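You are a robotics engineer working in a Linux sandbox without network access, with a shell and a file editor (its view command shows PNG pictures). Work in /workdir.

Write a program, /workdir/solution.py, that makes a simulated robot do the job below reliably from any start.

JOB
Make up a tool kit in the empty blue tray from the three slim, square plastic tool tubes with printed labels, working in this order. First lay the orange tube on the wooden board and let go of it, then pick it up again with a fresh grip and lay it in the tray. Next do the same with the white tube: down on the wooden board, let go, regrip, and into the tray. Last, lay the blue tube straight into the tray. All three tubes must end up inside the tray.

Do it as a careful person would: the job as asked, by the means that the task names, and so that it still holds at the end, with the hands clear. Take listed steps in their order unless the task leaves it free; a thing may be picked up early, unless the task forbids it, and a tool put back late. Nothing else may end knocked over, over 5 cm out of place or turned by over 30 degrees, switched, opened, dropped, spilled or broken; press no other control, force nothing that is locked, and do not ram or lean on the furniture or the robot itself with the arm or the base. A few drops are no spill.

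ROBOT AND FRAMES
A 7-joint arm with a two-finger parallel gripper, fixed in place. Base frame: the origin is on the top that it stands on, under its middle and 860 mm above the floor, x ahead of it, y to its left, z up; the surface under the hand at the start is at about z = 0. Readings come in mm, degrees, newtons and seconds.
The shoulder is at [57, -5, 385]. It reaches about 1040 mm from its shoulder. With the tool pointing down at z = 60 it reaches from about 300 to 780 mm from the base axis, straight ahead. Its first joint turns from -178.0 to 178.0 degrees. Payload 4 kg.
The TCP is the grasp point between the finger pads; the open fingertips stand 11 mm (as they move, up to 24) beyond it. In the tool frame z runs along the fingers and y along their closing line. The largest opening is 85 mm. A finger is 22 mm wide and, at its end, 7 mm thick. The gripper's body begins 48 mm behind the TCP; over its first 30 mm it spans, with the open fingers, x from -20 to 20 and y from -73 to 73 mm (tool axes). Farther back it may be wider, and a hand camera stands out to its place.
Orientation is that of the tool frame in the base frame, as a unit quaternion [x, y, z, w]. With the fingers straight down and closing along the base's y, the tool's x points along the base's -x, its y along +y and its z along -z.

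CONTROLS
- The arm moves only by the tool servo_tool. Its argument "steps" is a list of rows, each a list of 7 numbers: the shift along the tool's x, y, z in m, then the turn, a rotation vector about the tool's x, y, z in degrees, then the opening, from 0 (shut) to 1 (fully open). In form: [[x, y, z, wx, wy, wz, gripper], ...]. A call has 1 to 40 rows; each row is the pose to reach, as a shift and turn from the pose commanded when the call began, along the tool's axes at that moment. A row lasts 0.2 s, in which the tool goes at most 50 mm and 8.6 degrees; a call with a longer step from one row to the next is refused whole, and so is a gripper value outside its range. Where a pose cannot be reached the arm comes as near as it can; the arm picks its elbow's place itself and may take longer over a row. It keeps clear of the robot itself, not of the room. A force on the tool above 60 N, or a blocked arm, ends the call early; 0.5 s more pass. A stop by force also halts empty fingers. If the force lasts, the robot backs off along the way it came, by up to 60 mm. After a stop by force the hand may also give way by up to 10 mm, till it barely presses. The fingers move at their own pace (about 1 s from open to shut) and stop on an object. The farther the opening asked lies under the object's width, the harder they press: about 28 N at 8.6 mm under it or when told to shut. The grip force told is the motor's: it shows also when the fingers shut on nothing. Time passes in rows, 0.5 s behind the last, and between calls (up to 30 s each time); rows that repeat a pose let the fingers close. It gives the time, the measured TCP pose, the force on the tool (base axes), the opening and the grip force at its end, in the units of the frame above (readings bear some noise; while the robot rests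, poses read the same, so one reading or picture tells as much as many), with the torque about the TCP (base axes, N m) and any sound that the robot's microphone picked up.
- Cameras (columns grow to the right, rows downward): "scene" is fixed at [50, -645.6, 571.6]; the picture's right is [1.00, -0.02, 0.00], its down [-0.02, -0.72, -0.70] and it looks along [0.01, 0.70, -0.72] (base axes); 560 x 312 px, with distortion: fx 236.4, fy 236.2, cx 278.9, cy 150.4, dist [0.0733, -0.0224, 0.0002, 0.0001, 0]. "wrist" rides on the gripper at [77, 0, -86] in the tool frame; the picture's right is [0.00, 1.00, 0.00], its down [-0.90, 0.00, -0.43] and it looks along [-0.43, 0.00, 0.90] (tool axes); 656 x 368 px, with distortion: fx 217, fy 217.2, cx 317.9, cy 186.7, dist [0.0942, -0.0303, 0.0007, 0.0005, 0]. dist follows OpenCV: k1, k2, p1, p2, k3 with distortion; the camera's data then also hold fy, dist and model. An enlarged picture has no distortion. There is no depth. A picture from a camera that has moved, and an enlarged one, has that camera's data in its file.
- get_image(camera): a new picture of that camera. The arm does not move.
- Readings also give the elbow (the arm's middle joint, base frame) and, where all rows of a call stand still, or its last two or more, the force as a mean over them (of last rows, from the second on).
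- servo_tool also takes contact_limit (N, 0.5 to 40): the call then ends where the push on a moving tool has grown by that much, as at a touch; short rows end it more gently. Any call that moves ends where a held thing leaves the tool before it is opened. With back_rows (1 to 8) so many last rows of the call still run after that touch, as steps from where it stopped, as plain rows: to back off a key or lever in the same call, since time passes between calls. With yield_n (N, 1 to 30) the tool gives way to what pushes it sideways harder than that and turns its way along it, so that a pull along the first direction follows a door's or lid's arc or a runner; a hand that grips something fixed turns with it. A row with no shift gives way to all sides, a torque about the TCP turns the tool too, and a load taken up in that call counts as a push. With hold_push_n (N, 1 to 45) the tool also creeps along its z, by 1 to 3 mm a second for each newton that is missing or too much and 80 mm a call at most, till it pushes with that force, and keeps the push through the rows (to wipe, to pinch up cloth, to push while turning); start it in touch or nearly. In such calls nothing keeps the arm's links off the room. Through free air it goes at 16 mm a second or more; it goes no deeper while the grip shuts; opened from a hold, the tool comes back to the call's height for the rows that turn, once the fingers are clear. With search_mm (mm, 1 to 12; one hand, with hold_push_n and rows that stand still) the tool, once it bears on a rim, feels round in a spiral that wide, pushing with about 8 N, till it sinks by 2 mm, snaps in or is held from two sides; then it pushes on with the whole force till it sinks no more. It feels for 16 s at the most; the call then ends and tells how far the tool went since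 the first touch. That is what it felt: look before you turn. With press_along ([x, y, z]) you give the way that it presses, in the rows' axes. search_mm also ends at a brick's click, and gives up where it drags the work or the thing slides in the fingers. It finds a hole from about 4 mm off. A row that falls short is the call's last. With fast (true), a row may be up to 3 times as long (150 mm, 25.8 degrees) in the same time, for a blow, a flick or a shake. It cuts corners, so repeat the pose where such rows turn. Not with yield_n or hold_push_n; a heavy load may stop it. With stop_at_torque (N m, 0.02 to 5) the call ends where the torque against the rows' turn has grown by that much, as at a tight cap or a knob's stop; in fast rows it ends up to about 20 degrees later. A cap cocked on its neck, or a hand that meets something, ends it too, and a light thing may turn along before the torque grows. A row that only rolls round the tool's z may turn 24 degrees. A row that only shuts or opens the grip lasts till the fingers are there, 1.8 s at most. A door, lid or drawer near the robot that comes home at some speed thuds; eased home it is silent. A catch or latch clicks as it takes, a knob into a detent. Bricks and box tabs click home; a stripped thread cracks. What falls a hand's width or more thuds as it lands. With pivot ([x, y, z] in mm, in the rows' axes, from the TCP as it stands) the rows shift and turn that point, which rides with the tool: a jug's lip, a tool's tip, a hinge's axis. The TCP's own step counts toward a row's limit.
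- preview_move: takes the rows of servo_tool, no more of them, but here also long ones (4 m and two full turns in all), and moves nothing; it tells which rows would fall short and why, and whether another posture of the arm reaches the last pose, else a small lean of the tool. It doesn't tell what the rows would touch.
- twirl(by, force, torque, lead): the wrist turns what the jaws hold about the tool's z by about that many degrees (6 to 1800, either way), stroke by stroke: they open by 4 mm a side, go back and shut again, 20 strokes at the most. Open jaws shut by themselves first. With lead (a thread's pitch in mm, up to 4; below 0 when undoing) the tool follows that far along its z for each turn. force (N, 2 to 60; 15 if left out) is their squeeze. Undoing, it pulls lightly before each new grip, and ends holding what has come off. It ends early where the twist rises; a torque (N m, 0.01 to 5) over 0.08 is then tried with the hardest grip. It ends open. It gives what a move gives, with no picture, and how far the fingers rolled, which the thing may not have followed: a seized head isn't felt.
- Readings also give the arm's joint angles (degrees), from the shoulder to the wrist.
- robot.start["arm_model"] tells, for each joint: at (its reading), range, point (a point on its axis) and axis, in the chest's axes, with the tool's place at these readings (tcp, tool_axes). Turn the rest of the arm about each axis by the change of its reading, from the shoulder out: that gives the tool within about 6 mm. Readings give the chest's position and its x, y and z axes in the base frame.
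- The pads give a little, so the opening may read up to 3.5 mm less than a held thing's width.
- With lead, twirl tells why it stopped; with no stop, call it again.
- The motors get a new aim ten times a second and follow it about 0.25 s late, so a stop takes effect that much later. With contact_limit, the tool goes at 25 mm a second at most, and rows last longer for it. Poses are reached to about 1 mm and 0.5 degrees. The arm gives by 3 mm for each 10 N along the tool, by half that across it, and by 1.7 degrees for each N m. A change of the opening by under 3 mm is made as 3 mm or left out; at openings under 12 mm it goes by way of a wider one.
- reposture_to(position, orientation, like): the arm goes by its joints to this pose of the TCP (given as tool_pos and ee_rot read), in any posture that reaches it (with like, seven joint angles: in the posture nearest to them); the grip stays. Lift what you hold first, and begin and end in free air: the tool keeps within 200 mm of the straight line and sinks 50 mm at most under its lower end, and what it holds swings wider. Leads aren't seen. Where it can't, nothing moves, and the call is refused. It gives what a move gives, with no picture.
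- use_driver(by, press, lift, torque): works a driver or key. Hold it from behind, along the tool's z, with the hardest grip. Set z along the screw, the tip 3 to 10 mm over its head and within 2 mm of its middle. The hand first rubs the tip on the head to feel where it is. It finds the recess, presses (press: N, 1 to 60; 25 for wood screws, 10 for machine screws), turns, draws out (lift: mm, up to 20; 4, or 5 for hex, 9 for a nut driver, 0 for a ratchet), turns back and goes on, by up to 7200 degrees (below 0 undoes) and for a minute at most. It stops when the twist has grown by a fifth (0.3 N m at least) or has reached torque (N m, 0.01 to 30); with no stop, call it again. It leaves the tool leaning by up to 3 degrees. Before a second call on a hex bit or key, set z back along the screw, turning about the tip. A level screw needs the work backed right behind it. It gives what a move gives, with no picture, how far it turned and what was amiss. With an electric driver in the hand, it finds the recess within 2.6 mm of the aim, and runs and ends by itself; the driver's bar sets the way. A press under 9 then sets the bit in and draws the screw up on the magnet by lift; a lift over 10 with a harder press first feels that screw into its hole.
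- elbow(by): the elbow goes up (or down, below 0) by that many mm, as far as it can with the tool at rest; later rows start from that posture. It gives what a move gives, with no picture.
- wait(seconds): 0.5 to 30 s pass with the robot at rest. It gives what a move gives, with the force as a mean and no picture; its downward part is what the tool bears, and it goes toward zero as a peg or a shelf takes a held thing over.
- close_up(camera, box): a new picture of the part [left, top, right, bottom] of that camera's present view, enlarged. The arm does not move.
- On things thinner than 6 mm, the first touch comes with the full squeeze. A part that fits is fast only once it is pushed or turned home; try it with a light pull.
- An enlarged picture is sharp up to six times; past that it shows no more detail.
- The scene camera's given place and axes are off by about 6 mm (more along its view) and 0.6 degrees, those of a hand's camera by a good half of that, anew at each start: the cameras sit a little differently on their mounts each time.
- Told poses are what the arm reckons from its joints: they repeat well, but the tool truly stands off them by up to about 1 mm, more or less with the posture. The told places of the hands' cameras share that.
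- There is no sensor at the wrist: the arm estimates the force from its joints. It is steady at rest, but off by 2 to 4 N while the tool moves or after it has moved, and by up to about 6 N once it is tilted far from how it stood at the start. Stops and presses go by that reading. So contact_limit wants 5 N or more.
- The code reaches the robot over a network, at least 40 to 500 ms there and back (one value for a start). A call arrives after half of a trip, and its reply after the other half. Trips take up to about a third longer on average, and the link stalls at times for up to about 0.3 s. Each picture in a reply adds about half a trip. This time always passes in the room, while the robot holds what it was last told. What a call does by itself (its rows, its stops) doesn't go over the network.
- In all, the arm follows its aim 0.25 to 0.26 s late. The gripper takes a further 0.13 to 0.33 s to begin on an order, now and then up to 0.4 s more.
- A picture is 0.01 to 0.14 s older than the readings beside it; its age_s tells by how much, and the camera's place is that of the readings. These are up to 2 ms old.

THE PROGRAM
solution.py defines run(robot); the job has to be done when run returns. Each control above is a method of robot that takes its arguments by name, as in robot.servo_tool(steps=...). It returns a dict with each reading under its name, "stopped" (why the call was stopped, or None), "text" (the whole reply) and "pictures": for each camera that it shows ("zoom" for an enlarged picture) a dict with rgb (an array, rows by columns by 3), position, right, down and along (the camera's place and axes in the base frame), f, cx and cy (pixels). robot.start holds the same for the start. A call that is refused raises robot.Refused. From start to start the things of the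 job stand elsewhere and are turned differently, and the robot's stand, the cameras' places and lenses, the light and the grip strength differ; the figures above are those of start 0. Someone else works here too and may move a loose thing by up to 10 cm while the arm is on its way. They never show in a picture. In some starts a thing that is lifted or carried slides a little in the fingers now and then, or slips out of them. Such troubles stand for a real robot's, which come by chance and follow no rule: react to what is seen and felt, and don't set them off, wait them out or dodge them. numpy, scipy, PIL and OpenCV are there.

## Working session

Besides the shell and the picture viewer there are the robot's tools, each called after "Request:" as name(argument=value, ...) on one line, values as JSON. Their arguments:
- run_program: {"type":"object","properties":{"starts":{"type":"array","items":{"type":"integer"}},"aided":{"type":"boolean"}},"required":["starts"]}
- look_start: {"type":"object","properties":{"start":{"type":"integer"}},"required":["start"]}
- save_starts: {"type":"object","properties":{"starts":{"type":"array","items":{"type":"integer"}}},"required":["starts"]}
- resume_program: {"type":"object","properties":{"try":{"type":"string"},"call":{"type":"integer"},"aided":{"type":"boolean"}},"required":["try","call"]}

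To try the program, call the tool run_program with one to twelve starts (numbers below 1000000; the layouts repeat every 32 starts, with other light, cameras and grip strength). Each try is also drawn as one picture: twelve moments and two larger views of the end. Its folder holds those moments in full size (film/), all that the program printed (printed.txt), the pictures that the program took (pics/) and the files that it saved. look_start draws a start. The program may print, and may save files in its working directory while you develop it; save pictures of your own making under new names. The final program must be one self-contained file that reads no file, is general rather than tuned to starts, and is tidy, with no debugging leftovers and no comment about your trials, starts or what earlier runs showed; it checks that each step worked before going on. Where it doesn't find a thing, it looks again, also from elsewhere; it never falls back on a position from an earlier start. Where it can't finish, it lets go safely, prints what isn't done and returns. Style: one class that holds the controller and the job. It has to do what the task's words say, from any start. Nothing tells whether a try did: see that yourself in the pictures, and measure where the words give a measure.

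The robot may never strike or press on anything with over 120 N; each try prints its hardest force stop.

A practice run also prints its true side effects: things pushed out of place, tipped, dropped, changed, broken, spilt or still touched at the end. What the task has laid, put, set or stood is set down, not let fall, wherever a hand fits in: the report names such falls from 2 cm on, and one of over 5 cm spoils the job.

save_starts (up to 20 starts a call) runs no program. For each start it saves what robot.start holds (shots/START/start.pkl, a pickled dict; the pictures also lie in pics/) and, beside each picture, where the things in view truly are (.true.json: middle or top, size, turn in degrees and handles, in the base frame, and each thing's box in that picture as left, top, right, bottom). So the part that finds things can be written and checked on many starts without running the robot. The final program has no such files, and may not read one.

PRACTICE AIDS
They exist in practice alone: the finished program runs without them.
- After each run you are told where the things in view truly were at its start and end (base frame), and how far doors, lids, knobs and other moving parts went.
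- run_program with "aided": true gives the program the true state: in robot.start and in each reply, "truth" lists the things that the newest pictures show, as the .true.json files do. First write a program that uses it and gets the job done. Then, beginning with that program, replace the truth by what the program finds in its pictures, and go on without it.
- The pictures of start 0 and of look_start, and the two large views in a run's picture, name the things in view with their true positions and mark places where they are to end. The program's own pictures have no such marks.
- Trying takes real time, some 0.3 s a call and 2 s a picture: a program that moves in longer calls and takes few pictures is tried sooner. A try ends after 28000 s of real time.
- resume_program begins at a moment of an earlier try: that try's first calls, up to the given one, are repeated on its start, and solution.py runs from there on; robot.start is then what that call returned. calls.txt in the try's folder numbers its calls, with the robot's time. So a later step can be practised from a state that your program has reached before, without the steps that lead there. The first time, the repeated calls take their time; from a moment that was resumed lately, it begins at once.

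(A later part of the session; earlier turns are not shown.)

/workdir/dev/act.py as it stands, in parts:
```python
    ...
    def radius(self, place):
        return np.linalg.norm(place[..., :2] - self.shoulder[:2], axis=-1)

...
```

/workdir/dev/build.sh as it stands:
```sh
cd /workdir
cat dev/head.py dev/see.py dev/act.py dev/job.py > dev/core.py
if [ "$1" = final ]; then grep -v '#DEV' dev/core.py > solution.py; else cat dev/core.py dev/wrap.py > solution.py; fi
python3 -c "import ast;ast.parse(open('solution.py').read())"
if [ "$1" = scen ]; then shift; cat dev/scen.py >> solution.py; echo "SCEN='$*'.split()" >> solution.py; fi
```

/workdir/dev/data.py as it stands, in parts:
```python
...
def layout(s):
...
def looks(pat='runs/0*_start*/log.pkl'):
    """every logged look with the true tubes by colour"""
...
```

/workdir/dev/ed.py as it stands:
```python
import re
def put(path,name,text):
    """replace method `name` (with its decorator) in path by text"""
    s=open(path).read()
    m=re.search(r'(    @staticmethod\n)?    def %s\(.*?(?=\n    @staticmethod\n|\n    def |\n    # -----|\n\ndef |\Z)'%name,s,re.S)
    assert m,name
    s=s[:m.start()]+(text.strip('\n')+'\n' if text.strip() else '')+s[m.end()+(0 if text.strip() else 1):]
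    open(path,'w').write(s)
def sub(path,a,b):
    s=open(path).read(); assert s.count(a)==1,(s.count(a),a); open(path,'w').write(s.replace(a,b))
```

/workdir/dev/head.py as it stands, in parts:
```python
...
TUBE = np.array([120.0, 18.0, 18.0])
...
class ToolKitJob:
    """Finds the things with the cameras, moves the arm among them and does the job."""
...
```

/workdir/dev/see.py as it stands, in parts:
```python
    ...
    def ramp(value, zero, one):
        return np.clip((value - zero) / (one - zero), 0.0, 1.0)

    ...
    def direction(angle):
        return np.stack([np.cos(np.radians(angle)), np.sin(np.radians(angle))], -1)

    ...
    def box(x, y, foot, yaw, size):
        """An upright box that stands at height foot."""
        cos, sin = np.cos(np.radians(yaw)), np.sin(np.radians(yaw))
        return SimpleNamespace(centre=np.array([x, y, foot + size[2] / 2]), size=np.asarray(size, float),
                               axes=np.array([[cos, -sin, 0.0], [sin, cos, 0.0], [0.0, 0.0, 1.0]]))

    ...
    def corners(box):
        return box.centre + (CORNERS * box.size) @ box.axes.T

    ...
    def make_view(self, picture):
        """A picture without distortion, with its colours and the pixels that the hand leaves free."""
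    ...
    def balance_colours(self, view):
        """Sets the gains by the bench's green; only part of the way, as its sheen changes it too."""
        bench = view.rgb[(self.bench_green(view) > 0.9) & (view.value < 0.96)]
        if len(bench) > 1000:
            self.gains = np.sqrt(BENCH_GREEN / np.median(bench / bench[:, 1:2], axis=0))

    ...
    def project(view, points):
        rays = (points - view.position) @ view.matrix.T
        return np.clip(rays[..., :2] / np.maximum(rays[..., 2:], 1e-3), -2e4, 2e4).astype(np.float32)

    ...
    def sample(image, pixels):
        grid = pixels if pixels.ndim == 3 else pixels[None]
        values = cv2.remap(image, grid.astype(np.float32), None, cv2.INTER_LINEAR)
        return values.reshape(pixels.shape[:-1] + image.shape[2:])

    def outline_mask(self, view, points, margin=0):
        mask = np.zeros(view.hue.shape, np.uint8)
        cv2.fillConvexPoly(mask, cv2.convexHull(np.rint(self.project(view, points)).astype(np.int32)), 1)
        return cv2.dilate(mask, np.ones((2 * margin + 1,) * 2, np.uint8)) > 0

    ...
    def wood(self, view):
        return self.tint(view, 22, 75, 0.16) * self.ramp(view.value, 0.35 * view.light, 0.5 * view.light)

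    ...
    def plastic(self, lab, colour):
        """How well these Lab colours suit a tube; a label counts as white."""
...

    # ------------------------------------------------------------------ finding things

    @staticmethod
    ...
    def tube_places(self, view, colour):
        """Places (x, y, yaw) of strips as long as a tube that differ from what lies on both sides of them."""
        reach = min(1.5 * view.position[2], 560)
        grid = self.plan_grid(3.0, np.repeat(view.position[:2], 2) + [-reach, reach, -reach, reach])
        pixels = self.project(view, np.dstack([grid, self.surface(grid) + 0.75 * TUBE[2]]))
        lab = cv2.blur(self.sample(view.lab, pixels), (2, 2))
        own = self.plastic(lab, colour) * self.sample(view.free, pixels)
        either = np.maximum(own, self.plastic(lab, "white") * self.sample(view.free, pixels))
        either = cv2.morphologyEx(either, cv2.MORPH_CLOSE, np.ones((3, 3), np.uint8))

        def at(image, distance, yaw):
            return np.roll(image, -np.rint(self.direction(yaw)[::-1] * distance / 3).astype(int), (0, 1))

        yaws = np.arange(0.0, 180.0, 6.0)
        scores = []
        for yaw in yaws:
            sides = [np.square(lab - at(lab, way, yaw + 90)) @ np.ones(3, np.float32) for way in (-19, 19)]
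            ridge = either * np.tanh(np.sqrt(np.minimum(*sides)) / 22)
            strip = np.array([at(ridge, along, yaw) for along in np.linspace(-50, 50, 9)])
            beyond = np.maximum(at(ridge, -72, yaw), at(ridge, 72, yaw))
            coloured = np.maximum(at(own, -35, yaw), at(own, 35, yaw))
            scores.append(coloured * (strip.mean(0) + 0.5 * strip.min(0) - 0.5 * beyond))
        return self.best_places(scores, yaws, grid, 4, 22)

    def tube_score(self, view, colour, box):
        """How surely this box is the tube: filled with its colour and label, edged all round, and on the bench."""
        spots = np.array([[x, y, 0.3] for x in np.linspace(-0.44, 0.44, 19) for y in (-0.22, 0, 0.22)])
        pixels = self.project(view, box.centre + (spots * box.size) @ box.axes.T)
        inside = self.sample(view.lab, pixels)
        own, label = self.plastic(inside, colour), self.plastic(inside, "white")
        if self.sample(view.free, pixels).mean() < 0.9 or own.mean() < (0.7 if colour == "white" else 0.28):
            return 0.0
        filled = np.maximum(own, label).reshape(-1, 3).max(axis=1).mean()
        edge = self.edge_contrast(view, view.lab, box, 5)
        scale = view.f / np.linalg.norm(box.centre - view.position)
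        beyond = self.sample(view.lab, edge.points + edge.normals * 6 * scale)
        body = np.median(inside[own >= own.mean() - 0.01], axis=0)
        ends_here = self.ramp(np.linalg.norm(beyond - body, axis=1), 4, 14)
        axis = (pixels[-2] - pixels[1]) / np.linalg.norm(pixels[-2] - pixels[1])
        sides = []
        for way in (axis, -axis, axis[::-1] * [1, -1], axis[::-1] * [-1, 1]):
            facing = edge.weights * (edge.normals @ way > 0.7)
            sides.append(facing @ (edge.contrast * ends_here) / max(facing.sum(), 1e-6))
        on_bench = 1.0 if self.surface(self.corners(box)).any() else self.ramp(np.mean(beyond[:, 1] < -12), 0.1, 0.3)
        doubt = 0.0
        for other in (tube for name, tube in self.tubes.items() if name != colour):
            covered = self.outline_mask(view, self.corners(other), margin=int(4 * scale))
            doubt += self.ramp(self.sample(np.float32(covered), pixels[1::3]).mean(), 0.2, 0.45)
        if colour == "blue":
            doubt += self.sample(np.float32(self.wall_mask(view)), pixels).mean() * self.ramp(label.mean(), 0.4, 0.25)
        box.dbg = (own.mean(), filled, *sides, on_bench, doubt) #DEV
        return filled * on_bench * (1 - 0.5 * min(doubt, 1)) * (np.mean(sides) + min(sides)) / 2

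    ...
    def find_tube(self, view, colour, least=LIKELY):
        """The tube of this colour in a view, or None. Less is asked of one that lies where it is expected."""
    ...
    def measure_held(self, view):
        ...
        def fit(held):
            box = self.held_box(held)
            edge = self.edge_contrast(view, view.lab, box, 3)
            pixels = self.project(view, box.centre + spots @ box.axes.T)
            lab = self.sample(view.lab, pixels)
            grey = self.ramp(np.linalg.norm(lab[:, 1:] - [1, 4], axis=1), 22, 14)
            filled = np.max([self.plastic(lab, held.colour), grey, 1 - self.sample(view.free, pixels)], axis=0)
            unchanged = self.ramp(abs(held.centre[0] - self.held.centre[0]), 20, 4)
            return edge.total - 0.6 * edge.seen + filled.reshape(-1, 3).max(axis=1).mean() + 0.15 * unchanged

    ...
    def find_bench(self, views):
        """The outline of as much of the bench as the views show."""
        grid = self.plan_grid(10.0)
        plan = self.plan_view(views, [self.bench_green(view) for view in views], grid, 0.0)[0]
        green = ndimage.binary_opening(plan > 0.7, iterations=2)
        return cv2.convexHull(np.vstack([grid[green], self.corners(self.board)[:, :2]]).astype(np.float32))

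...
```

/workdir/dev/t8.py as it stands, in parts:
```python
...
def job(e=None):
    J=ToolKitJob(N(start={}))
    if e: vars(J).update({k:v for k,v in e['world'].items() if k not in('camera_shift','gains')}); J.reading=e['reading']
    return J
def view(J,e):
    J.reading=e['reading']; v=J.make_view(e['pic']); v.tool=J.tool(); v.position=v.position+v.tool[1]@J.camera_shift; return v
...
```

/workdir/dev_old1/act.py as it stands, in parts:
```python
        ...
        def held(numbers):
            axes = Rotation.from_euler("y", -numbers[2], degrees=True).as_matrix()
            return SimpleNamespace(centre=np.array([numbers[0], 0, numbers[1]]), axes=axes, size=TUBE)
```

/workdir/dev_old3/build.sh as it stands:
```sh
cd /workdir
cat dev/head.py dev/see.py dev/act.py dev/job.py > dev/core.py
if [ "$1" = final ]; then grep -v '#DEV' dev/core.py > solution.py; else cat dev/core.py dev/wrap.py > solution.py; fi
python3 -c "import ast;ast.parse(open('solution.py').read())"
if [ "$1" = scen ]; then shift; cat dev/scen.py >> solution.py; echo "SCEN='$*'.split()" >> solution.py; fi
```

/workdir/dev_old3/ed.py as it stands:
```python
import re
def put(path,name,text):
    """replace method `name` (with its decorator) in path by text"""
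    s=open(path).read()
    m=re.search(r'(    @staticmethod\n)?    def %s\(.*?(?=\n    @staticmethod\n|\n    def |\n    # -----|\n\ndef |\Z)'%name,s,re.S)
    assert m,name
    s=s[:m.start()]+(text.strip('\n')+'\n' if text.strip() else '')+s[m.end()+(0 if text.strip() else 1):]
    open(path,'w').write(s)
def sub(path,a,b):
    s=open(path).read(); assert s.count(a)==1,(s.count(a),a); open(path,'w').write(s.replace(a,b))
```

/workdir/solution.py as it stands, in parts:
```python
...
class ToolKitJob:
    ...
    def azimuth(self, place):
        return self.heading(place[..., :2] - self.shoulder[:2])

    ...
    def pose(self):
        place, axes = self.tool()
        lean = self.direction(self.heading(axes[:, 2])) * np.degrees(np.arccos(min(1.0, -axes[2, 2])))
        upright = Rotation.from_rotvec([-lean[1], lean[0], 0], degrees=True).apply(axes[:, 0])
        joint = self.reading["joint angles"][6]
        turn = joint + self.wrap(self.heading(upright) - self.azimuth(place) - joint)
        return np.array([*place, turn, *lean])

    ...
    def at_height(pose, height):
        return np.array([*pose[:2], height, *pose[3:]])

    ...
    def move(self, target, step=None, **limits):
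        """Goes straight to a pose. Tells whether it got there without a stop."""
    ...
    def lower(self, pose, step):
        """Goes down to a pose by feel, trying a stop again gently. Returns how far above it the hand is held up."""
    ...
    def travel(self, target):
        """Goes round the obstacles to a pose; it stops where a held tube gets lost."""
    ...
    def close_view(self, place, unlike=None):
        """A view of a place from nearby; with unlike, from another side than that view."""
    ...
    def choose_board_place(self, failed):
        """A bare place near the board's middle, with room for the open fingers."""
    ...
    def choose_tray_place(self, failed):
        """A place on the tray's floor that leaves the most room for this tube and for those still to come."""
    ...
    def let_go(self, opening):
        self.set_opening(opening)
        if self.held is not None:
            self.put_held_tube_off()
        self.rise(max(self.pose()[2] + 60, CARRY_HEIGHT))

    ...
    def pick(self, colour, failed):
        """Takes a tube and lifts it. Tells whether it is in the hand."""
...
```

```bash
cd /workdir; cat > dev/t22.py <<'EOF'
import sys; sys.path.insert(0,'dev')
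from t8 import *
import glob
seen=set()
for f in sorted(glob.glob('runs/0[01]*/log.pkl'))[::-1]:
    s=int(f.split('start')[1].split('/')[0])%32
    if s in seen or f[5:8]<'009': continue
    seen.add(s); L=pickle.load(open(f,'rb')); J=job(L[-1]); J.gains=L[-1]['world'].get('gains',np.ones(3))
    V=[view(J,e) for e in L if e['by']==['survey','overview']]
    h=J.find_bench(V)[:,0]; R=data.layout(s)['R']; h=h@R
    print(s,len(h),h.min(0),h.max(0))
L=pickle.load(open('runs/015_start38/log.pkl','rb'))
for k in(15,16):
    J=job(L[k]); J.gains=L[k]['world']['gains']; J.camera_shift=L[k]['world']['camera_shift']; v=view(J,L[k])
    for c in('orange','blue'): t=J.find_tube(v,c,0.3); print(k,c,t.centre,t.score)
EOF
python3 dev/t22.py; FAR=0 timeout 550 python3 dev/t9.py '009_*' | cut -c1-170
```

```text
16 17 [-300. -350.] [730. 570.]
12 15 [-300. -350.] [720. 560.]
8 16 [-297.  -346.5] [721.2 551.5]
6 12 [-300. -350.] [730. 560.]
29 14 [-300. -340.] [720. 560.]
25 16 [-300. -360.] [730. 550.]
3 13 [-813.2 -353.6] [678.8 565.7]
2 17 [-300. -350.] [680. 590.]
5 12 [-300. -350.] [720. 560.]
23 18 [-300. -340.] [730. 560.]
4 14 [-300. -340.] [720. 570.]
1 16 [-300. -350.] [730. 560.]
21 16 [-300. -350.] [730. 550.]
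10 15 [-304.1 -346.5] [728.3 558.6]
0 15 [-300. -350.] [720. 560.]
15 orange [ 512.9 -141.6    9. ] 0.49338376014156893
15 blue [ 528.1 -157.4    9. ] 0.6835063517093658
16 orange [ 511.4 -142.9    9. ] 0.4539226375940686
16 blue [ 526.1 -158.1    9. ] 0.6826696329938151
time 0.18921819998293507
near orange 60 true [0.61 0.65 0.72 0.91] false [0.39 0.55 0.73]
near white 55 true [0.   0.7  0.75 0.88] false [0.29 0.49 0.67]
near blue 27 true [0.63 0.77 0.84 0.97] false [0.4  0.6  0.89]
T 009_36:23 white 0.00  [586. 359.  13.]
T 009_32:11 orange 0.61 [0.47 1.   0.79 0.8  0.7  0.52 1.   0.  ] [349.  42.  39.]
T 009_38:27 blue 0.63 [0.35 0.79 0.95 0.89 0.89 0.9  1.   0.  ] [595. 355.  13.]
T 009_32:18 white 0.64 [1.   1.   0.54 0.84 0.79 0.77 1.   0.  ] [349.  41.  39.]
T 009_34:11 orange 0.64 [0.49 0.99 0.54 0.88 0.71 0.87 1.   0.  ] [354. -70.  39.]
T 009_53:9 orange 0.65 [0.42 0.95 0.73 0.81 0.62 0.86 1.   0.  ] [403. -13.  39.]
T 009_37:11 orange 0.65 [0.52 1.   0.58 0.85 0.84 0.67 1.   0.  ] [400. -18.  39.]
T 009_32:9 orange 0.68 [0.47 1.   0.82 0.9  0.6  0.71 1.   0.  ] [349.  42.  39.]
T 009_33:9 orange 0.68 [0.48 0.95 0.71 0.85 0.67 0.82 1.   0.  ] [367.  25.  39.]
F 009_36:23 blue 0.89 [0.47 1.   0.86 0.93 0.91 0.95 1.   0.  ] [567. 359.  13.] [581. 358.  31.] 0.00
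F 009_32:23 orange 0.61 [0.34 0.92 0.9  0.73 0.61 0.61 1.   0.  ] [764. 555.   9.] [599. 470.  13.] -1.00
F 009_33:7 blue 0.47 [0.44 0.93 0.34 0.98 0.39 0.98 1.   0.  ] [563. 367.  13.] [ 590. -157.    9.] -1.00
F 009_48:26 orange 0.46 [0.35 0.68 0.95 0.99 0.75 0.77 1.   0.04] [619. 330.  14.] [630. 321.  13.] 0.00
F 009_36:7 blue 0.41 [0.84 0.86 0.76 0.97 0.96 0.77 1.   0.83] [505. 370.  13.] [ 715. -210.    9.] -1.00
F 009_38:24 orange 0.41 [0.31 0.92 0.49 0.55 0.79 0.89 1.   0.17] [652. 334.  24.] [681. 353.  13.] 0.30
F 009_34:23 orange 0.41 [0.44 0.58 0.84 0.83 0.65 0.72 1.   0.  ] [621. 414.  13.] [607. 464.  13.] 0.00
F 009_53:25 orange 0.40 [0.41 0.68 0.55 0.94 0.5  0.75 1.   0.  ] [606. 239.  13.] [612. 273.  13.] 0.00
F 009_55:17 blue 0.40 [0.54 0.91 0.37 0.59 0.98 0.75 1.   0.33] [513. 365.  13.] [ 520. -143.    9.] -1.00
```

```bash
cd /workdir; cat > dev/t23.py <<'EOF'
import sys; sys.path.insert(0,'dev')
from t8 import *
np.set_printoptions(precision=2)
L=pickle.load(open('runs/015_start38/log.pkl','rb'))
for k in(15,16):
    J=job(L[k]); J.gains=L[k]['world']['gains']; J.camera_shift=L[k]['world']['camera_shift']; v=view(J,L[k])
    for c in('orange','blue'): t=J.find_tube(v,c,0.3); print(k,c,t.centre,t.score,np.array(t.dbg),J.tubes[c].centre)
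print(J.gains)
EOF
python3 dev/t23.py
```

```text
15 orange [ 512.86 -141.64    9.  ] 0.49338376014156893 [0.46 0.51 0.96 0.98 0.98 0.99 1.   0.  ] [ 528.48 -154.91    9.  ]
15 blue [ 528.1  -157.41    9.  ] 0.6835063517093658 [0.52 1.   0.98 0.98 0.99 0.96 1.   1.  ] [ 528.61 -157.7     9.  ]
16 orange [ 511.36 -142.86    9.  ] 0.4539226375940686 [0.48 0.5  0.89 0.92 0.93 0.96 1.   0.  ] [ 528.48 -154.91    9.  ]
16 blue [ 526.12 -158.13    9.  ] 0.6826696329938151 [0.52 1.   0.96 0.96 0.98 0.98 1.   1.  ] [ 528.61 -157.7     9.  ]
[0.99 1.   1.02]
```

```bash
cd /workdir; cat > dev/t24.py <<'EOF'
import sys; sys.path.insert(0,'dev')
from t8 import *
import glob
np.set_printoptions(precision=0)
for f in sorted(glob.glob('runs/009*/log.pkl')+glob.glob('runs/01[0345]*/log.pkl')):
    L=pickle.load(open(f,'rb')); rows={}; wood=[]
    J=job(); J.balance_colours(J.make_view(dict(L[0]['pic'],rgb=cv2.imread(f[:-7]+'pics/000_wrist.png')[...,::-1]))); gains=J.gains
    for e in data.looks(f):
        if e['world']['held'] is not None or e['reading']['tool_pos'][2]>300 or e['world']['board'] is None: continue
        J=job(e); J.gains=gains; J.camera_shift=e['world'].get('camera_shift',np.zeros(3)); v=view(J,e)
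        w=v.lab[(J.wood(v)>0.9)&J.outline_mask(v,J.corners(J.board))]
        if len(w)>3000: wood.append(np.median(w,0))
        for c,t in e['tubes'].items():
            if c=='white' or t['tilt'] not in(90,180) or np.linalg.norm(np.array(t['centre'])[:2]-v.position[:2])>150: continue
            b=J.box(*t['centre'][:2],t['centre'][2]-9,t['yaw'],TUBE)
            px=J.project(v,b.centre+(np.array([[x,0,.5] for x in(-.35,-.25,.25,.35)])*TUBE)@b.axes.T)
            if J.sample(v.free,px).min()<1: continue
            lab=J.sample(v.lab,px); a,b_=lab[:2].mean(0),lab[2:].mean(0)
            rows.setdefault(c,[]).append(np.concatenate(sorted([a,b_],key=lambda x:-x[0])))
    if rows: print(f[5:-8],'wood',np.median(wood,0),*[f'{c} n{len(r)} {np.median(r,0)} amin {np.min(r,0)[1]:.0f}' for c,r in rows.items()])
EOF
python3 dev/t24.py
```

```text
009_start42 wood [83. 11. 33.] orange n5 [96. 46. 59. 79. 35. 42.] amin 43
009_start55 wood [95.  4. 34.] orange n4 [96. 18. 46. 76. 37. 51.] amin 13
013_start35 wood [93.  5. 29.] orange n10 [87. 25. 46. 70. 30. 37.] amin 17
013_start66 wood [92.  7. 36.] orange n11 [92.  8. 39. 69. 34. 42.] amin 3
014_start40 wood [91.  9. 37.] orange n22 [87. 35. 58. 78. 33. 40.] amin 29
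014_start57 wood [91. 12. 38.] orange n6 [98. 42. 59. 72. 38. 45.] amin 37
015_start38 wood [94.  1. 35.] orange n5 [90. 14. 36. 75. 26. 40.] amin 8
015_start40 wood [92.  9. 36.] orange n6 [86. 37. 58. 81. 35. 44.] amin 29
015_start48 wood [98. 13. 45.] orange n1 [96. 29. 46. 85. 29. 34.] amin 29
```

```bash
cd /workdir; cat > dev/scen2.py <<'EOF'


def _scenario(self):
    def true_tube(near):
        ts=[t for t in self.shot['truth'] if t['name']=='tool tube']
        t=min(ts,key=lambda t:np.linalg.norm((t['centre']-near)[:2])); c=t['centre']
        return self.box(c[0],c[1],c[2]-9,t['yaw'],TUBE),t['tilt']
    def locate(colour,view=None):
        if view is None: view=self.close_view(self.tubes[colour].centre)
        self.tubes[colour],self.tilt=true_tube(self.tubes[colour].centre); return self.tubes[colour]
    self.locate=locate; res=[]
    def drop(c,pose,roll):
        self.travel(self.at_height(pose,150))
        if self.held is not None:
            if roll:
                y=self.azimuth(pose)+pose[3]; d=self.direction(y+90); d=d*np.sign(d@self.direction(self.azimuth(pose)))
                p=self.at_height(pose,150); p[4:]=52*d; p[:2]-=14*d; self.move(p); p[2]=pose[2]+22; self.lower(p,8)
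            else: self.lower(pose,8)
        self.let_go(26); self.move(self.at_height(np.array([*self.pose()[:4],0,0]),150))
        v=self.close_view(self.tubes[c].centre); locate(c,v); self.close_view(self.tubes[c].centre,v); res.append(self.tilt)
    def take(c):
        for k in range(4):
            if self.pick(c,[]): return
            locate(c)
        raise RuntimeError('scenario')
    for c in('orange','white','blue'):
        take(c); home=self.held.taken_at
        drop(c,self.choose_board_place([]),True)
        take(c); drop(c,self.choose_tray_place([]),False)
        take(c); drop(c,home,False)
    print('RESULT',*res); raise RuntimeError('scenario over')
EOF
cat > /tmp/e5.py <<'EOF'
import sys; sys.path.insert(0,'dev')
from ed import put, sub
sub('dev/see.py','''    # ------------------------------------------------------------------ finding things
''','''    def tube_body(self, lab, colour):
        """How well these Lab colours suit any part of a tube: its cap, its label or its glaring top."""
        light, red, yellow = np.moveaxis(lab, -1, 0)
        glare = self.ramp(light, 70, 80) * self.ramp(red, -6, 0) * self.ramp(yellow, 12, 20) * (colour == "orange")
        return np.max([self.plastic(lab, colour), self.plastic(lab, "white"), glare], axis=0)

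    # ------------------------------------------------------------------ finding things
''')
sub('dev/see.py','''        either = np.maximum(own, self.plastic(lab, "white") * self.sample(view.free, pixels))
        either = cv2.morphologyEx(either, cv2.MORPH_CLOSE, np.ones((3, 3), np.uint8))
''','''        body = self.tube_body(lab, colour) * self.sample(view.free, pixels)
        body = cv2.morphologyEx(body, cv2.MORPH_CLOSE, np.ones((3, 3), np.uint8))
''')
sub('dev/see.py','ridge = either *','ridge = body *')
sub('dev/see.py','filled = np.maximum(own, label).reshape','filled = self.tube_body(inside, colour).reshape')
sub('dev/see.py','np.max([self.plastic(lab, held.colour), grey,','np.max([self.tube_body(lab, held.colour), grey,')
EOF
python3 /tmp/e5.py; sh dev/build.sh; python3 dev/t23.py; cat dev/scen2.py >> solution.py
```

```text
15 orange [ 512.83 -141.55    9.  ] 0.970617949962616 [0.45 1.   0.96 0.98 0.98 0.99 1.   0.  ] [ 528.48 -154.91    9.  ]
15 blue [ 528.1  -157.41    9.  ] 0.6835063517093658 [0.52 1.   0.98 0.98 0.99 0.96 1.   1.  ] [ 528.61 -157.7     9.  ]
16 orange [ 511.29 -142.8     9.  ] 0.9084188938140869 [0.48 1.   0.89 0.91 0.92 0.96 1.   0.  ] [ 528.48 -154.91    9.  ]
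16 blue [ 526.12 -158.13    9.  ] 0.6826696329938151 [0.52 1.   0.96 0.96 0.98 0.98 1.   1.  ] [ 528.61 -157.7     9.  ]
[0.99 1.   1.02]
```

Request:
run_program(starts=[38,66,69,32,53,40], aided=true)

```text
start 38: the program crashed; ended at 442 s after 252 calls; force stops 0; side effects: none; picture: runs/016_start38/film.png
truly, at the start (base frame, mm): tool tube middle [463.0, 368.0, 9.0], turned -90.0 degrees; wooden board top [400.0, 84.0, 30.0], turned 0.0 degrees; blue parts tray top [636.0, 331.0, 4.0], turned -87.0 degrees; tool tube middle [375.0, -262.0, 9.0], turned 125.0 degrees; tool tube middle [525.0, -156.0, 9.0], turned -133.0 degrees; lid middle [320.0, 400.0, 284.0], turned 50.0 degrees; lid middle [230.0, 380.0, 284.0], turned 0.0 degrees; water bottle middle [320.0, 400.0, 144.0], turned 50.0 degrees; lid middle [325.0, 495.0, 284.0], turned 150.0 degrees; water bottle middle [230.0, 380.0, 144.0], turned 0.0 degrees; anodised end cover middle [510.0, 84.0, 41.0], turned 12.0 degrees; steel flange middle [300.0, 114.0, 46.0], turned 0.0 degrees; wooden board middle [400.0, 84.0, 15.0], turned 3.0 degrees; lid middle [230.0, 475.0, 284.0], turned 100.0 degrees; water bottle middle [325.0, 495.0, 144.0], turned 150.0 degrees; water bottle middle [230.0, 475.0, 144.0], turned 100.0 degrees
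truly, at the end (base frame, mm): wooden board top [400.0, 84.0, 30.0], turned 0.0 degrees; tool tube middle [376.0, -264.0, 9.0], turned 125.0 degrees; tool tube middle [526.0, -156.0, 9.0], turned -133.0 degrees; anodised end cover middle [510.0, 84.0, 41.0], turned 12.0 degrees; wooden board middle [400.0, 84.0, 15.0], turned 3.0 degrees
truly, parts that move: spray bottle trigger turns from 0 (shut) to 20 (open) degrees: -0 at the start, -0 to -0 on the way, -0 at the end; workbench end cabinet second drawer slides from 0 (shut) to 410 (open) mm: 0 at the start, 0 to 0 on the way, 0 at the end; workbench end cabinet third drawer slides from 0 (shut) to 410 (open) mm: 0 at the start, 0 to 0 on the way, 0 at the end
RESULT 0 0 0 0 0 0 90 90 90
Stopped, because scenario over. Not done: laying the orange tube on the board, laying the orange tube on the tray, laying the white tube on the board, laying the white tube on the tray, laying the blue tube on the tray.
Traceback (most recent call last):
  File "solution.py", line 1322, in run
    finally: _pk.dump(LOG,open('log.pkl','wb')); print(' | '.join(NOTE[:6]+['..%d'%len(NOTE)]+NOTE[6:][-1:]))
             ~~~~~~~~^^^^^^^^^^^^^^^^^^^^^^^^^^
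AttributeError: Can't get local object '_scenario.<locals>.locate'

start 66: the program crashed; ended at 129 s after 65 calls; force stops 0; side effects: none; picture: runs/016_start66/film.png
truly, at the start (base frame, mm): tool tube middle [371.0, 365.0, 9.0], turned -97.0 degrees; wooden board top [350.0, -59.0, 30.0], turned 0.0 degrees; blue parts tray top [581.0, 404.0, 4.0], turned 174.0 degrees; tool tube middle [303.0, -288.0, 9.0], turned -33.0 degrees; tool tube middle [582.0, -296.0, 9.0], turned 13.0 degrees; anodised end cover middle [460.0, -59.0, 41.0], turned 12.0 degrees; wooden board middle [350.0, -59.0, 15.0], turned 3.0 degrees; steel flange middle [250.0, -29.0, 46.0], turned 0.0 degrees
truly, at the end (base frame, mm): tool tube middle [347.0, -58.0, 39.0], turned 109.0 degrees; wooden board top [350.0, -59.0, 30.0], turned 0.0 degrees; blue parts tray top [581.0, 404.0, 4.0], turned 174.0 degrees; tool tube middle [303.0, -288.0, 9.0], turned -33.0 degrees; tool tube middle [582.0, -296.0, 9.0], turned 13.0 degrees; wooden board middle [350.0, -59.0, 15.0], turned 3.0 degrees; steel flange middle [250.0, -29.0, 46.0], turned 0.0 degrees; anodised end cover middle [460.0, -59.0, 41.0], turned 12.0 degrees; workbench end cabinet second drawer middle [380.0, -91.0, -222.0], slid to 0.0 (shut 0.0, open 410.0)
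truly, parts that move: spray bottle trigger turns from 0 (shut) to 20 (open) degrees: -0 at the start, -0 to -0 on the way, -0 at the end; workbench end cabinet second drawer slides from 0 (shut) to 410 (open) mm: 0 at the start, 0 to 0 on the way, 0 at the end; workbench end cabinet third drawer slides from 0 (shut) to 410 (open) mm: 0 at the start, 0 to 0 on the way, 0 at the end
Stopped, because the arm is blocked on its way. Not done: laying the orange tube on the board, laying the orange tube on the tray, laying the white tube on the board, laying the white tube on the tray, laying the blue tube on the tray.
Traceback (most recent call last):
  File "solution.py", line 1322, in run
    finally: _pk.dump(LOG,open('log.pkl','wb')); print(' | '.join(NOTE[:6]+['..%d'%len(NOTE)]+NOTE[6:][-1:]))
             ~~~~~~~~^^^^^^^^^^^^^^^^^^^^^^^^^^
AttributeError: Can't get local object '_scenario.<locals>.locate'

start 69: the program crashed; ended at 436 s after 232 calls; force stops 0; side effects: none; picture: runs/016_start69/film.png
truly, at the start (base frame, mm): tool tube middle [430.0, 239.0, 9.0], turned 6.0 degrees; wooden board top [400.0, -11.0, 30.0], turned 0.0 degrees; blue parts tray top [631.0, 375.0, 4.0], turned -155.0 degrees; tool tube middle [413.0, -339.0, 9.0], turned -174.0 degrees; tool tube middle [555.0, -239.0, 9.0], turned 110.0 degrees; water bottle middle [320.0, 400.0, 144.0], turned 50.0 degrees; lid middle [230.0, 380.0, 284.0], turned 0.0 degrees; water bottle middle [230.0, 380.0, 144.0], turned 0.0 degrees; lid middle [325.0, 495.0, 284.0], turned 150.0 degrees; water bottle middle [325.0, 495.0, 144.0], turned 150.0 degrees; lid middle [230.0, 475.0, 284.0], turned 100.0 degrees; water bottle middle [230.0, 475.0, 144.0], turned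 100.0 degrees; steel flange middle [300.0, 19.0, 46.0], turned 0.0 degrees; wooden board middle [400.0, -11.0, 15.0], turned 3.0 degrees; anodised end cover middle [510.0, -11.0, 41.0], turned 12.0 degrees; parts tray middle [631.0, 375.0, 18.0], turned -155.0 degrees
truly, at the end (base frame, mm): tool tube middle [427.0, 240.0, 9.0], turned 6.0 degrees; wooden board top [400.0, -11.0, 30.0], turned 0.0 degrees; blue parts tray top [631.0, 375.0, 4.0], turned -155.0 degrees; tool tube middle [413.0, -339.0, 9.0], turned -174.0 degrees; tool tube middle [556.0, -240.0, 9.0], turned 110.0 degrees; anodised end cover middle [510.0, -11.0, 41.0], turned 12.0 degrees; wooden board middle [400.0, -11.0, 15.0], turned 3.0 degrees; steel flange middle [300.0, 19.0, 46.0], turned 0.0 degrees; workbench end cabinet top drawer middle [430.0, -91.0, -162.0], slid to 0.0 (shut 0.0, open 410.0)
truly, parts that move: spray bottle trigger turns from 0 (shut) to 20 (open) degrees: -0 at the start, -0 to -0 on the way, -0 at the end; workbench end cabinet top drawer slides from 0 (shut) to 410 (open) mm: 0 at the start, 0 to 0 on the way, 0 at the end; workbench end cabinet second drawer slides from 0 (shut) to 410 (open) mm: 0 at the start, 0 to 0 on the way, 0 at the end; workbench end cabinet third drawer slides from 0 (shut) to 410 (open) mm: 0 at the start, 0 to 0 on the way, 0 at the end
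RESULT 0 0 0 0 0 0 0 0 0
Stopped, because scenario over. Not done: laying the orange tube on the board, laying the orange tube on the tray, laying the white tube on the board, laying the white tube on the tray, laying the blue tube on the tray.
Traceback (most recent call last):
  File "solution.py", line 1322, in run
    finally: _pk.dump(LOG,open('log.pkl','wb')); print(' | '.join(NOTE[:6]+['..%d'%len(NOTE)]+NOTE[6:][-1:]))
             ~~~~~~~~^^^^^^^^^^^^^^^^^^^^^^^^^^
AttributeError: Can't get local object '_scenario.<locals>.locate'

start 32: the program crashed; ended at 456 s after 224 calls; force stops 0; side effects: none; picture: runs/016_start32/film.png
truly, at the start (base frame, mm): tool tube middle [376.0, 267.0, 9.0], turned -179.0 degrees; wooden board top [350.0, 50.0, 30.0], turned 0.0 degrees; blue parts tray top [601.0, 473.0, 4.0], turned -89.0 degrees; tool tube middle [324.0, -279.0, 9.0], turned -105.0 degrees; tool tube middle [569.0, -251.0, 9.0], turned -173.0 degrees; anodised end cover middle [460.0, 50.0, 41.0], turned 12.0 degrees; wooden board middle [350.0, 50.0, 15.0], turned 3.0 degrees; steel flange middle [250.0, 80.0, 46.0], turned 0.0 degrees
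truly, at the end (base frame, mm): tool tube middle [377.0, 268.0, 9.0], turned -179.0 degrees; wooden board top [350.0, 50.0, 30.0], turned 0.0 degrees; blue parts tray top [601.0, 473.0, 4.0], turned -89.0 degrees; tool tube middle [325.0, -280.0, 9.0], turned -105.0 degrees; tool tube middle [568.0, -251.0, 9.0], turned -173.0 degrees; anodised end cover middle [460.0, 50.0, 41.0], turned 12.0 degrees; wooden board middle [350.0, 50.0, 15.0], turned 3.0 degrees
truly, parts that move: spray bottle trigger turns from 0 (shut) to 20 (open) degrees: -0 at the start, -0 to -0 on the way, -0 at the end
RESULT 180 180 180 90 90 90 0 0 0
Stopped, because scenario over. Not done: laying the orange tube on the board, laying the orange tube on the tray, laying the white tube on the board, laying the white tube on the tray, laying the blue tube on the tray.
Traceback (most recent call last):
  File "solution.py", line 1322, in run
    finally: _pk.dump(LOG,open('log.pkl','wb')); print(' | '.join(NOTE[:6]+['..%d'%len(NOTE)]+NOTE[6:][-1:]))
             ~~~~~~~~^^^^^^^^^^^^^^^^^^^^^^^^^^
AttributeError: Can't get local object '_scenario.<locals>.locate'

start 53: the program crashed; ended at 121 s after 63 calls; force stops 0; side effects: none; picture: runs/016_start53/film.png
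truly, at the start (base frame, mm): tool tube middle [529.0, 313.0, 9.0], turned -98.0 degrees; wooden board top [400.0, -10.0, 30.0], turned 0.0 degrees; blue parts tray top [630.0, 310.0, 4.0], turned 0.0 degrees; tool tube middle [327.0, -276.0, 9.0], turned 100.0 degrees; tool tube middle [670.0, -296.0, 9.0], turned -42.0 degrees; anodised end cover middle [510.0, -10.0, 41.0], turned 12.0 degrees; wooden board middle [400.0, -10.0, 15.0], turned 3.0 degrees; steel flange middle [300.0, 20.0, 46.0], turned 0.0 degrees; workbench end cabinet top drawer middle [430.0, -91.0, -162.0], slid to 0.0 (shut 0.0, open 410.0)
truly, at the end (base frame, mm): tool tube middle [404.0, -23.0, 39.0], turned -127.0 degrees; wooden board top [400.0, -10.0, 30.0], turned 0.0 degrees; blue parts tray top [630.0, 310.0, 4.0], turned 0.0 degrees; tool tube middle [327.0, -276.0, 9.0], turned 100.0 degrees; tool tube middle [670.0, -296.0, 9.0], turned -42.0 degrees; wooden board middle [400.0, -10.0, 15.0], turned 3.0 degrees; anodised end cover middle [510.0, -10.0, 41.0], turned 12.0 degrees; steel flange middle [300.0, 20.0, 46.0], turned 0.0 degrees; workbench end cabinet top drawer middle [430.0, -91.0, -162.0], slid to 0.0 (shut 0.0, open 410.0); lid middle [320.0, 400.0, 284.0], turned 50.0 degrees; water bottle middle [320.0, 400.0, 144.0], turned 50.0 degrees; workbench end cabinet second drawer middle [430.0, -91.0, -222.0], slid to 0.0 (shut 0.0, open 410.0); water bottle middle [230.0, 380.0, 144.0], turned 0.0 degrees
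truly, parts that move: workbench end cabinet top drawer slides from 0 (shut) to 410 (open) mm: 0 at the start, 0 to 0 on the way, 0 at the end; workbench end cabinet second drawer slides from 0 (shut) to 410 (open) mm: 0 at the start, 0 to 0 on the way, 0 at the end; workbench end cabinet third drawer slides from 0 (shut) to 410 (open) mm: 0 at the start, 0 to 0 on the way, 0 at the end
Stopped, because the arm is blocked on its way. Not done: laying the orange tube on the board, laying the orange tube on the tray, laying the white tube on the board, laying the white tube on the tray, laying the blue tube on the tray.
Traceback (most recent call last):
  File "solution.py", line 1322, in run
    finally: _pk.dump(LOG,open('log.pkl','wb')); print(' | '.join(NOTE[:6]+['..%d'%len(NOTE)]+NOTE[6:][-1:]))
             ~~~~~~~~^^^^^^^^^^^^^^^^^^^^^^^^^^
AttributeError: Can't get local object '_scenario.<locals>.locate'

start 40: the program crashed; ended at 267 s after 133 calls; force stops 0; side effects: none; picture: runs/016_start40/film.png
truly, at the start (base frame, mm): tool tube middle [202.0, 431.0, 9.0], turned -135.0 degrees; wooden board top [321.0, 245.0, 30.0], turned 45.0 degrees; blue parts tray top [127.0, 726.0, 4.0], turned 124.0 degrees; tool tube middle [417.0, 74.0, 9.0], turned -126.0 degrees; tool tube middle [583.0, 332.0, 9.0], turned -46.0 degrees; anodised end cover middle [399.0, 322.0, 41.0], turned 57.0 degrees; wooden board middle [321.0, 245.0, 15.0], turned 48.0 degrees; steel flange middle [229.0, 195.0, 46.0], turned 45.0 degrees
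truly, at the end (base frame, mm): tool tube middle [202.0, 432.0, 9.0], turned -135.0 degrees; blue parts tray top [127.0, 726.0, 4.0], turned 124.0 degrees; tool tube middle [75.0, 721.0, 13.0], turned -146.0 degrees; tool tube middle [583.0, 332.0, 9.0], turned -46.0 degrees; parts tray middle [127.0, 726.0, 18.0], turned 124.0 degrees; lid middle [-57.0, 509.0, 284.0], turned 95.0 degrees; water bottle middle [-57.0, 509.0, 144.0], turned 95.0 degrees; water bottle middle [-120.0, 580.0, 144.0], turned -165.0 degrees; water bottle middle [-173.0, 499.0, 144.0], turned 145.0 degrees; water bottle middle [-106.0, 431.0, 144.0], turned 45.0 degrees
Stopped, because the arm is blocked on its way. Not done: laying the orange tube on the board, laying the orange tube on the tray, laying the white tube on the board, laying the white tube on the tray, laying the blue tube on the tray.
Traceback (most recent call last):
  File "solution.py", line 1322, in run
    finally: _pk.dump(LOG,open('log.pkl','wb')); print(' | '.join(NOTE[:6]+['..%d'%len(NOTE)]+NOTE[6:][-1:]))
             ~~~~~~~~^^^^^^^^^^^^^^^^^^^^^^^^^^
AttributeError: Can't get local object '_scenario.<locals>.locate'
```

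```bash
cd /workdir; for s in 66 53 40; do echo == $s; grep -n -B3 -m2 'TEXT' runs/016_start$s/log.txt | cut -c1-620 | tail -6; tail -4 runs/016_start$s/log.txt | cut -c1-520; done
```

```text
== 66
19:  68.1 move [[329. -30. 150. -67.  49.  16.]] -> False now [339.1 -26.5 150.5 -66.8   9.2   3.1] F[1.0, 0.5, -1.8] open 18.0 g24  inhand [34.3 -0.3 19.8] tilt 10 j[-16.  26.  -7. 145. -56.   2.  -6.] TEXT time: 68.1 | tool_pos: [339.1, -26.5, 150.5] | ee_rot: [0.805, -0.587, 0.049, -0.069] | ft_force: [1.0, 0.5, -1.8] | torque: [0.0, 0.21, 0.02] | opening: 18.0 | grip_force: 23.5 | joint angles: [-16.1, 25.6, -6.7, 144.8, -56.3, 2.1, -5.7] | elbow: [233.0, -55.0, 765.0] | out of reach, approached as far as the arm can: row 3 (row 3: joint 4 at its end (1 is at the shoulder); short by 1.0 mm and 3.0 degrees) | 
--
31- 104.3 move [[347. -57. 120. -60.  -0.  -0.]] -> True now [347.  -57.8 119.5 -59.6  -0.2  -0. ] F[-1.2, -0.4, -1.7] open 18.0 g24  inhand [ 0.2  0.  18.5] tilt 90
32- 104.3 pick [orange] -> True
33- 104.3 choose_tray_place [] -> [564. 437.  31.  43.  -0.  -0.] merit [0.91,0.91,[27. 24.  0.]]
34: 110.7 move [[564. 437. 150.  43.  -0.  -0.]] -> False now [543.5 390.1 147.2  33.    0.3  -0.2] F[0.9, -0.2, -1.7] open 18.0 g24  inhand [ 1.   0.1 18.2] tilt 90 j[ 14.  88. -99.  63. -87. -99. 175.] TEXT time: 110.7 | tool_pos: [543.5, 390.1, 147.2] | ee_rot: [0.81, 0.587, 0.001, 0.003] | ft_force: [0.9, -0.2, -1.7] | torque: [-0.06, 0.2, 0.08] | opening: 18.0 | grip_force: 23.8 | joint angles: [14.0, 88.4, -99.0, 63.0, -87.0, -98.8, 175.1] | elbow: [471.0, 89.0, 403.2] | out of reach, approached as far as the arm can: row 23 (row 23: joint 7 at its end (1 is at the shoulder); short by 24.0 mm and 6.0 degree
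 122.5 move [[346. -57.  15. -60.  -0.  -0.],2.50] -> False now [347.2 -57.6  57.4 -59.8  -0.1   0.3] F[-1.5, -0.6, -0.5] open 18.0 g24 in row 4: the force on the tool chang inhand [ 0.4  0.3 18.4] tilt 90
 124.1 set_opening [27.00] -> None open 27.2 z 57.4 F[-1.0, -0.9, -0.4] 
 126.2 move [[347. -57. 120. -60.  -0.  -0.]] -> True now [346.8 -57.7 120.2 -59.6  -0.2  -0.3] F[0.0, -0.5, -1.3] open 27.2 g0 
 128.5 move [[347. -58. 215. -60.  -0.  -0.]] -> True now [346.2 -58.1 214.7 -59.5  -0.2  -0.3] F[-1.0, -0.6, -0.8] open 27.2 g0 
== 53
19:  64.7 move [[373. -35. 150.  70.  46. -24.]] -> False now [381.4 -39.  149.2  70.2  15.3  -7.6] F[1.1, -1.2, 1.1] open 17.9 g39  inhand [34.2  0.2 19.2] tilt 17 j[ 13.  28.  17. 145.   6.  -8.  59.] TEXT time: 64.7 | tool_pos: [381.4, -39.0, 149.2] | ee_rot: [0.842, 0.519, 0.079, 0.126] | ft_force: [1.1, -1.2, 1.1] | torque: [0.21, 0.17, 0.04] | opening: 17.9 | grip_force: 39.4 | joint angles: [12.6, 28.3, 16.7, 144.7, 5.7, -7.7, 58.8] | elbow: [257.9, 37.9, 753.7] | out of reach, approached as far as the arm can: row 5 (row 5: joint 4 at its end (1 is at the shoulder); short by 3.0 mm and 9.0 degrees) | join
--
30- 102.8 move [[404. -23. 120.  57.   0.  -0.]] -> True now [404.  -22.6 119.7  56.6   0.1  -0.1] F[0.9, 1.4, -1.3] open 17.9 g40  inhand [-0.3  0.2 17.7] tilt 90
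31- 102.8 pick [orange] -> True
32- 102.8 choose_tray_place [] -> [606. 283.  31.  63.   0.  -0.] merit [1.00,0.96,[-27.  24.   0.]]
33: 106.2 move [[606. 283. 150.  63.   0.  -0.]] -> False now [497.4 118.5 134.2  59.3   0.2   0.1] F[1.1, 0.7, -0.1] open 17.9 g39  inhand [-0.6 -0.3 18.2] tilt 90 j[ -22.   98. -108.  104.  -86. -109.  175.] TEXT time: 106.2 | tool_pos: [497.4, 118.5, 134.2] | ee_rot: [0.796, 0.605, 0.002, 0.0] | ft_force: [1.1, 0.7, -0.1] | torque: [-0.17, 0.05, 0.1] | opening: 17.9 | grip_force: 39.2 | joint angles: [-22.5, 97.6, -107.8, 103.6, -86.4, -108.8, 175.2] | elbow: [440.9, -172.0, 335.0] | out of reach, approached as far as the arm can: row 8 (row 8: joint 7 at its end (1 is at the shoulder); short by 14.0 mm and 2.
 115.1 move [[404. -23.  15.  57.   0.  -0.],2.50] -> False now [404.3 -22.5  56.8  57.    0.1  -0.1] F[0.6, 1.0, 2.0] open 17.9 g40 in row 4: the force on the tool chang inhand [-0.6  0.  17.8] tilt 90
 117.0 set_opening [27.00] -> None open 27.4 z 56.8 F[0.4, 1.0, 2.1] 
 119.0 move [[404. -22. 120.  57.   0.  -0.]] -> True now [404.2 -22.5 120.2  56.8   0.2  -0.1] F[0.7, 1.9, -0.4] open 27.4 g0 
 121.2 move [[404. -22. 215.  57.   0.  -0.]] -> True now [404.6 -22.9 215.   56.9   0.2  -0.1] F[1.0, 2.4, -0.4] open 27.4 g0 
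== 40
39: 128.3 move [[ 66. 640. 215.  31.   0.   0.]] -> False now [ 71.5 643.3 214.   27.4  -0.1   0.3] F[0.7, 1.5, 0.8] open 85.2 g0  j[  68.   84. -106.   53.  -85. -105.  175.] TEXT time: 128.3 | tool_pos: [71.5, 643.3, 214.0] | ee_rot: [0.527, 0.85, 0.002, -0.002] | ft_force: [0.7, 1.5, 0.8] | torque: [-0.19, -0.02, 0.07] | opening: 85.2 | grip_force: 0.2 | joint angles: [68.2, 84.4, -105.5, 52.9, -85.0, -105.3, 175.2] | elbow: [228.0, 383.0, 431.8] | out of reach, approached as far as the arm can: row 11 (row 11: joint 7 at its end (1 is at the shoulder); short by 7.0 mm and 4.0 degrees) | joints allow a turn ab
--
77- 250.7 move [[ 75. 721.  31. -55.  -0.   0.],8] -> True now [ 75.6 721.   30.8 -54.9  -0.2   0.3] F[-1.0, 1.3, 2.2] open 18.0 g33  inhand [-0.5 -0.2 17.8] tilt 0
78- 252.6 set_opening [26] -> None open 26.4 z 30.8 F[-1.5, 0.8, 1.3] 
79- 254.9 move [[ 76. 721. 120. -55.  -0.   0.]] -> True now [ 75.4 721.1 120.  -55.   -0.2   0.3] F[-0.4, -0.3, 0.5] open 26.4 g0 
80: 265.0 move [[ 90. 695. 215.  32.   0.   0.]] -> False now [ 81.1 696.2 214.9  13.   -0.2   0.1] F[-0.3, 0.4, 1.1] open 85.2 g0  j[ 77.  79. -89.  29. -96. -99. 176.] TEXT time: 265.0 | tool_pos: [81.1, 696.2, 214.9] | ee_rot: [0.634, 0.773, -0.001, -0.002] | ft_force: [-0.3, 0.4, 1.1] | torque: [0.09, -0.01, 0.04] | opening: 85.2 | grip_force: 0.1 | joint angles: [76.6, 79.2, -88.9, 28.7, -96.4, -98.8, 175.5] | elbow: [167.0, 398.1, 470.0] | out of reach, approached as far as the arm can: row 11 (row 11: joint 7 at its end (1 is at the shoulder); short by 2.0 mm and 6.0 degrees) | joints allow a turn about th
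 252.6 set_opening [26] -> None open 26.4 z 30.8 F[-1.5, 0.8, 1.3] 
 254.9 move [[ 76. 721. 120. -55.  -0.   0.]] -> True now [ 75.4 721.1 120.  -55.   -0.2   0.3] F[-0.4, -0.3, 0.5] open 26.4 g0 
 265.0 move [[ 90. 695. 215.  32.   0.   0.]] -> False now [ 81.1 696.2 214.9  13.   -0.2   0.1] F[-0.3, 0.4, 1.1] open 85.2 g0  j[ 77.  79. -89.  29. -96. -99. 176.] TEXT time: 265.0 | tool_pos: [81.1, 696.2, 214.9] | ee_rot: [0.634, 0.773, -0.001, -0.002] | ft_force: [-0.3, 0.4, 1.1] | torque: [0.09, -0.01, 0.04] | opening: 85.2 | grip_force: 0.1 | joint angles: [76.6, 79.2, -88.9, 28.7, -96.4, -98.8, 175.5] | elbow: [167.0, 398.1, 470.0] | out of reach, approached as far as the arm can: row 11 (row 11: joint 7 a
 266.7 move [[ 90. 695. 215.  32.   0.   0.],5] -> False now [ 82.2 694.5 214.2  14.5  -0.3   0.2] F[-0.3, 0.5, 1.9] open 85.2 g0 
```

```bash
cd /workdir; cat > dev/t25.py <<'EOF'
import sys; sys.path.insert(0,'dev')
from t8 import *
import glob
np.set_printoptions(precision=0,linewidth=200)
S=[pickle.load(open(f'shots/{s}/start.pkl','rb')) for s in range(32)]
A=np.array([s['joint angles'] for s in S]); print(A.min(0),A.max(0))
m=S[0]['arm_model']; print({k:np.round(v,1).tolist() if not isinstance(v,str) else v for k,v in m.items() if k in('range','point','tcp','at')})
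J=ToolKitJob(N(start=S[0])); print(J.shoulder,J.hand_length,J.wrist_reach)
R=[]
for f in sorted(glob.glob('runs/009*/log.pkl')+glob.glob('runs/01[0345]*/log.pkl')):
    for e in pickle.load(open(f,'rb')):
        r=e['reading']; J.reading=r; J.shoulder=e['world']['shoulder']; p=J.pose(); R.append([*r['joint angles'],J.azimuth(p),J.radius(p),p[2],p[3],p[4:]@J.direction(J.azimuth(p)),r['elbow'][2]])
R=np.array(R); print(len(R),R.min(0),R.max(0),np.median(R,0),sep='\n')
print(R[np.argsort(R[:,5])[:8]]); print(R[np.argsort(-abs(R[:,4]))[:6]]); print(R[R[:,9]>400][[10,11,12,13,14]])
EOF
python3 dev/t25.py
```

```text
[ -38.   18.  -68.   81.  -30.   43. -150.] [ 88.  45.  50. 116.  43.  76. 146.]
{'at': [-32.7, 38.3, -50.7, 109.6, 38.4, 50.7, 142.2], 'range': [[-175.0, 175.0], [-126.0, 126.0], [-175.0, 175.0], [2.0, 145.0], [-175.0, 175.0], [-117.0, 117.0], [-175.0, 175.0]], 'point': [[60.0, 0.0, -128.3], [57.1, -4.5, 0.0], [163.5, -80.3, 165.1], [272.3, -145.3, 333.1], [398.7, -41.0, 204.1], [463.4, 9.3, 137.0], [463.3, 9.3, -30.5]], 'tcp': [463.3, 9.3, -172.5]}
[ 60.   0. 385.] 309.5000161550884 720.2670355198073
944
[-128.   -9. -122.   21.  -46.   -0. -136. -101.  280.   26. -124.   -9.  427.]
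[ 93.  84.  54. 138.  61.  88. 121.  98. 762. 452. 118.  13. 806.]
[ 15.  39. -14.  85.  12.  62.   0.  25. 470. 152.   0.   0. 714.]
[[-24.  51.   0. 130.   3.  -0.  22. -24. 321.  27.  25.  -0. 651.]
 [-12.  45.  -0. 135. -46.  -0. -13. -12. 300.  57. -60.   0. 681.]
 [-11.  45.   0. 134.   9.   0.  50. -11. 301.  56.  59.   0. 681.]
 [  6.  46.  -3. 132.  38.   3.   2.   9. 313.  56.  40.  -0. 680.]
 [  6.  46.  -3. 132.  47.   3.   8.   9. 313.  56.  55.   0. 679.]
 [  5.  46.  -4. 132.  47.   4.  11.   8. 314.  57.  58.  -0. 680.]
 [-42.  51.  -5. 127.  61.   4. -16. -38. 339.  27.  44.   0. 650.]
 [-27.  32.  -6. 138.  -4.   4.  31. -19. 307. 128.  24.   6. 744.]]
[[-42.  51.  -5. 127.  61.   4. -16. -38. 339.  27.  44.   0. 650.]
 [-37.  39. -34. 133.  60.  24.  14. -12. 298. 119.  74.   0. 713.]
 [-38.  39. -34. 134.  60.  24.  15. -12. 297. 120.  75.  -0. 714.]
 [-33.  45. -43. 126.  60.  34.  37.  -2. 339. 119.  95.  -0. 687.]
 [-32.  44. -42. 126.  59.  33.  37.  -2. 339. 120.  95.   0. 690.]
 [ 15.  73. -47.  76.  58.  56.  43.  37. 576.  27.  80.   0. 510.]]
[[-31.  13.  -5.  85.   1.  70.  -1. -27. 470. 450.  -0.  12. 795.]
 [-16.  14. -18.  84.   5.  70.  -4.  -1. 470. 451.  -0.  12. 794.]
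 [  3.  15. -28.  84.   9.  71.  -7.  25. 469. 449.   0.  12. 792.]
 [ 20.  16. -36.  84.  12.  71. -10.  47. 470. 449.   0.  12. 790.]
 [ 32.  18. -45.  84.  15.  71. -12.  65. 470. 450.   0.  12. 787.]]
```

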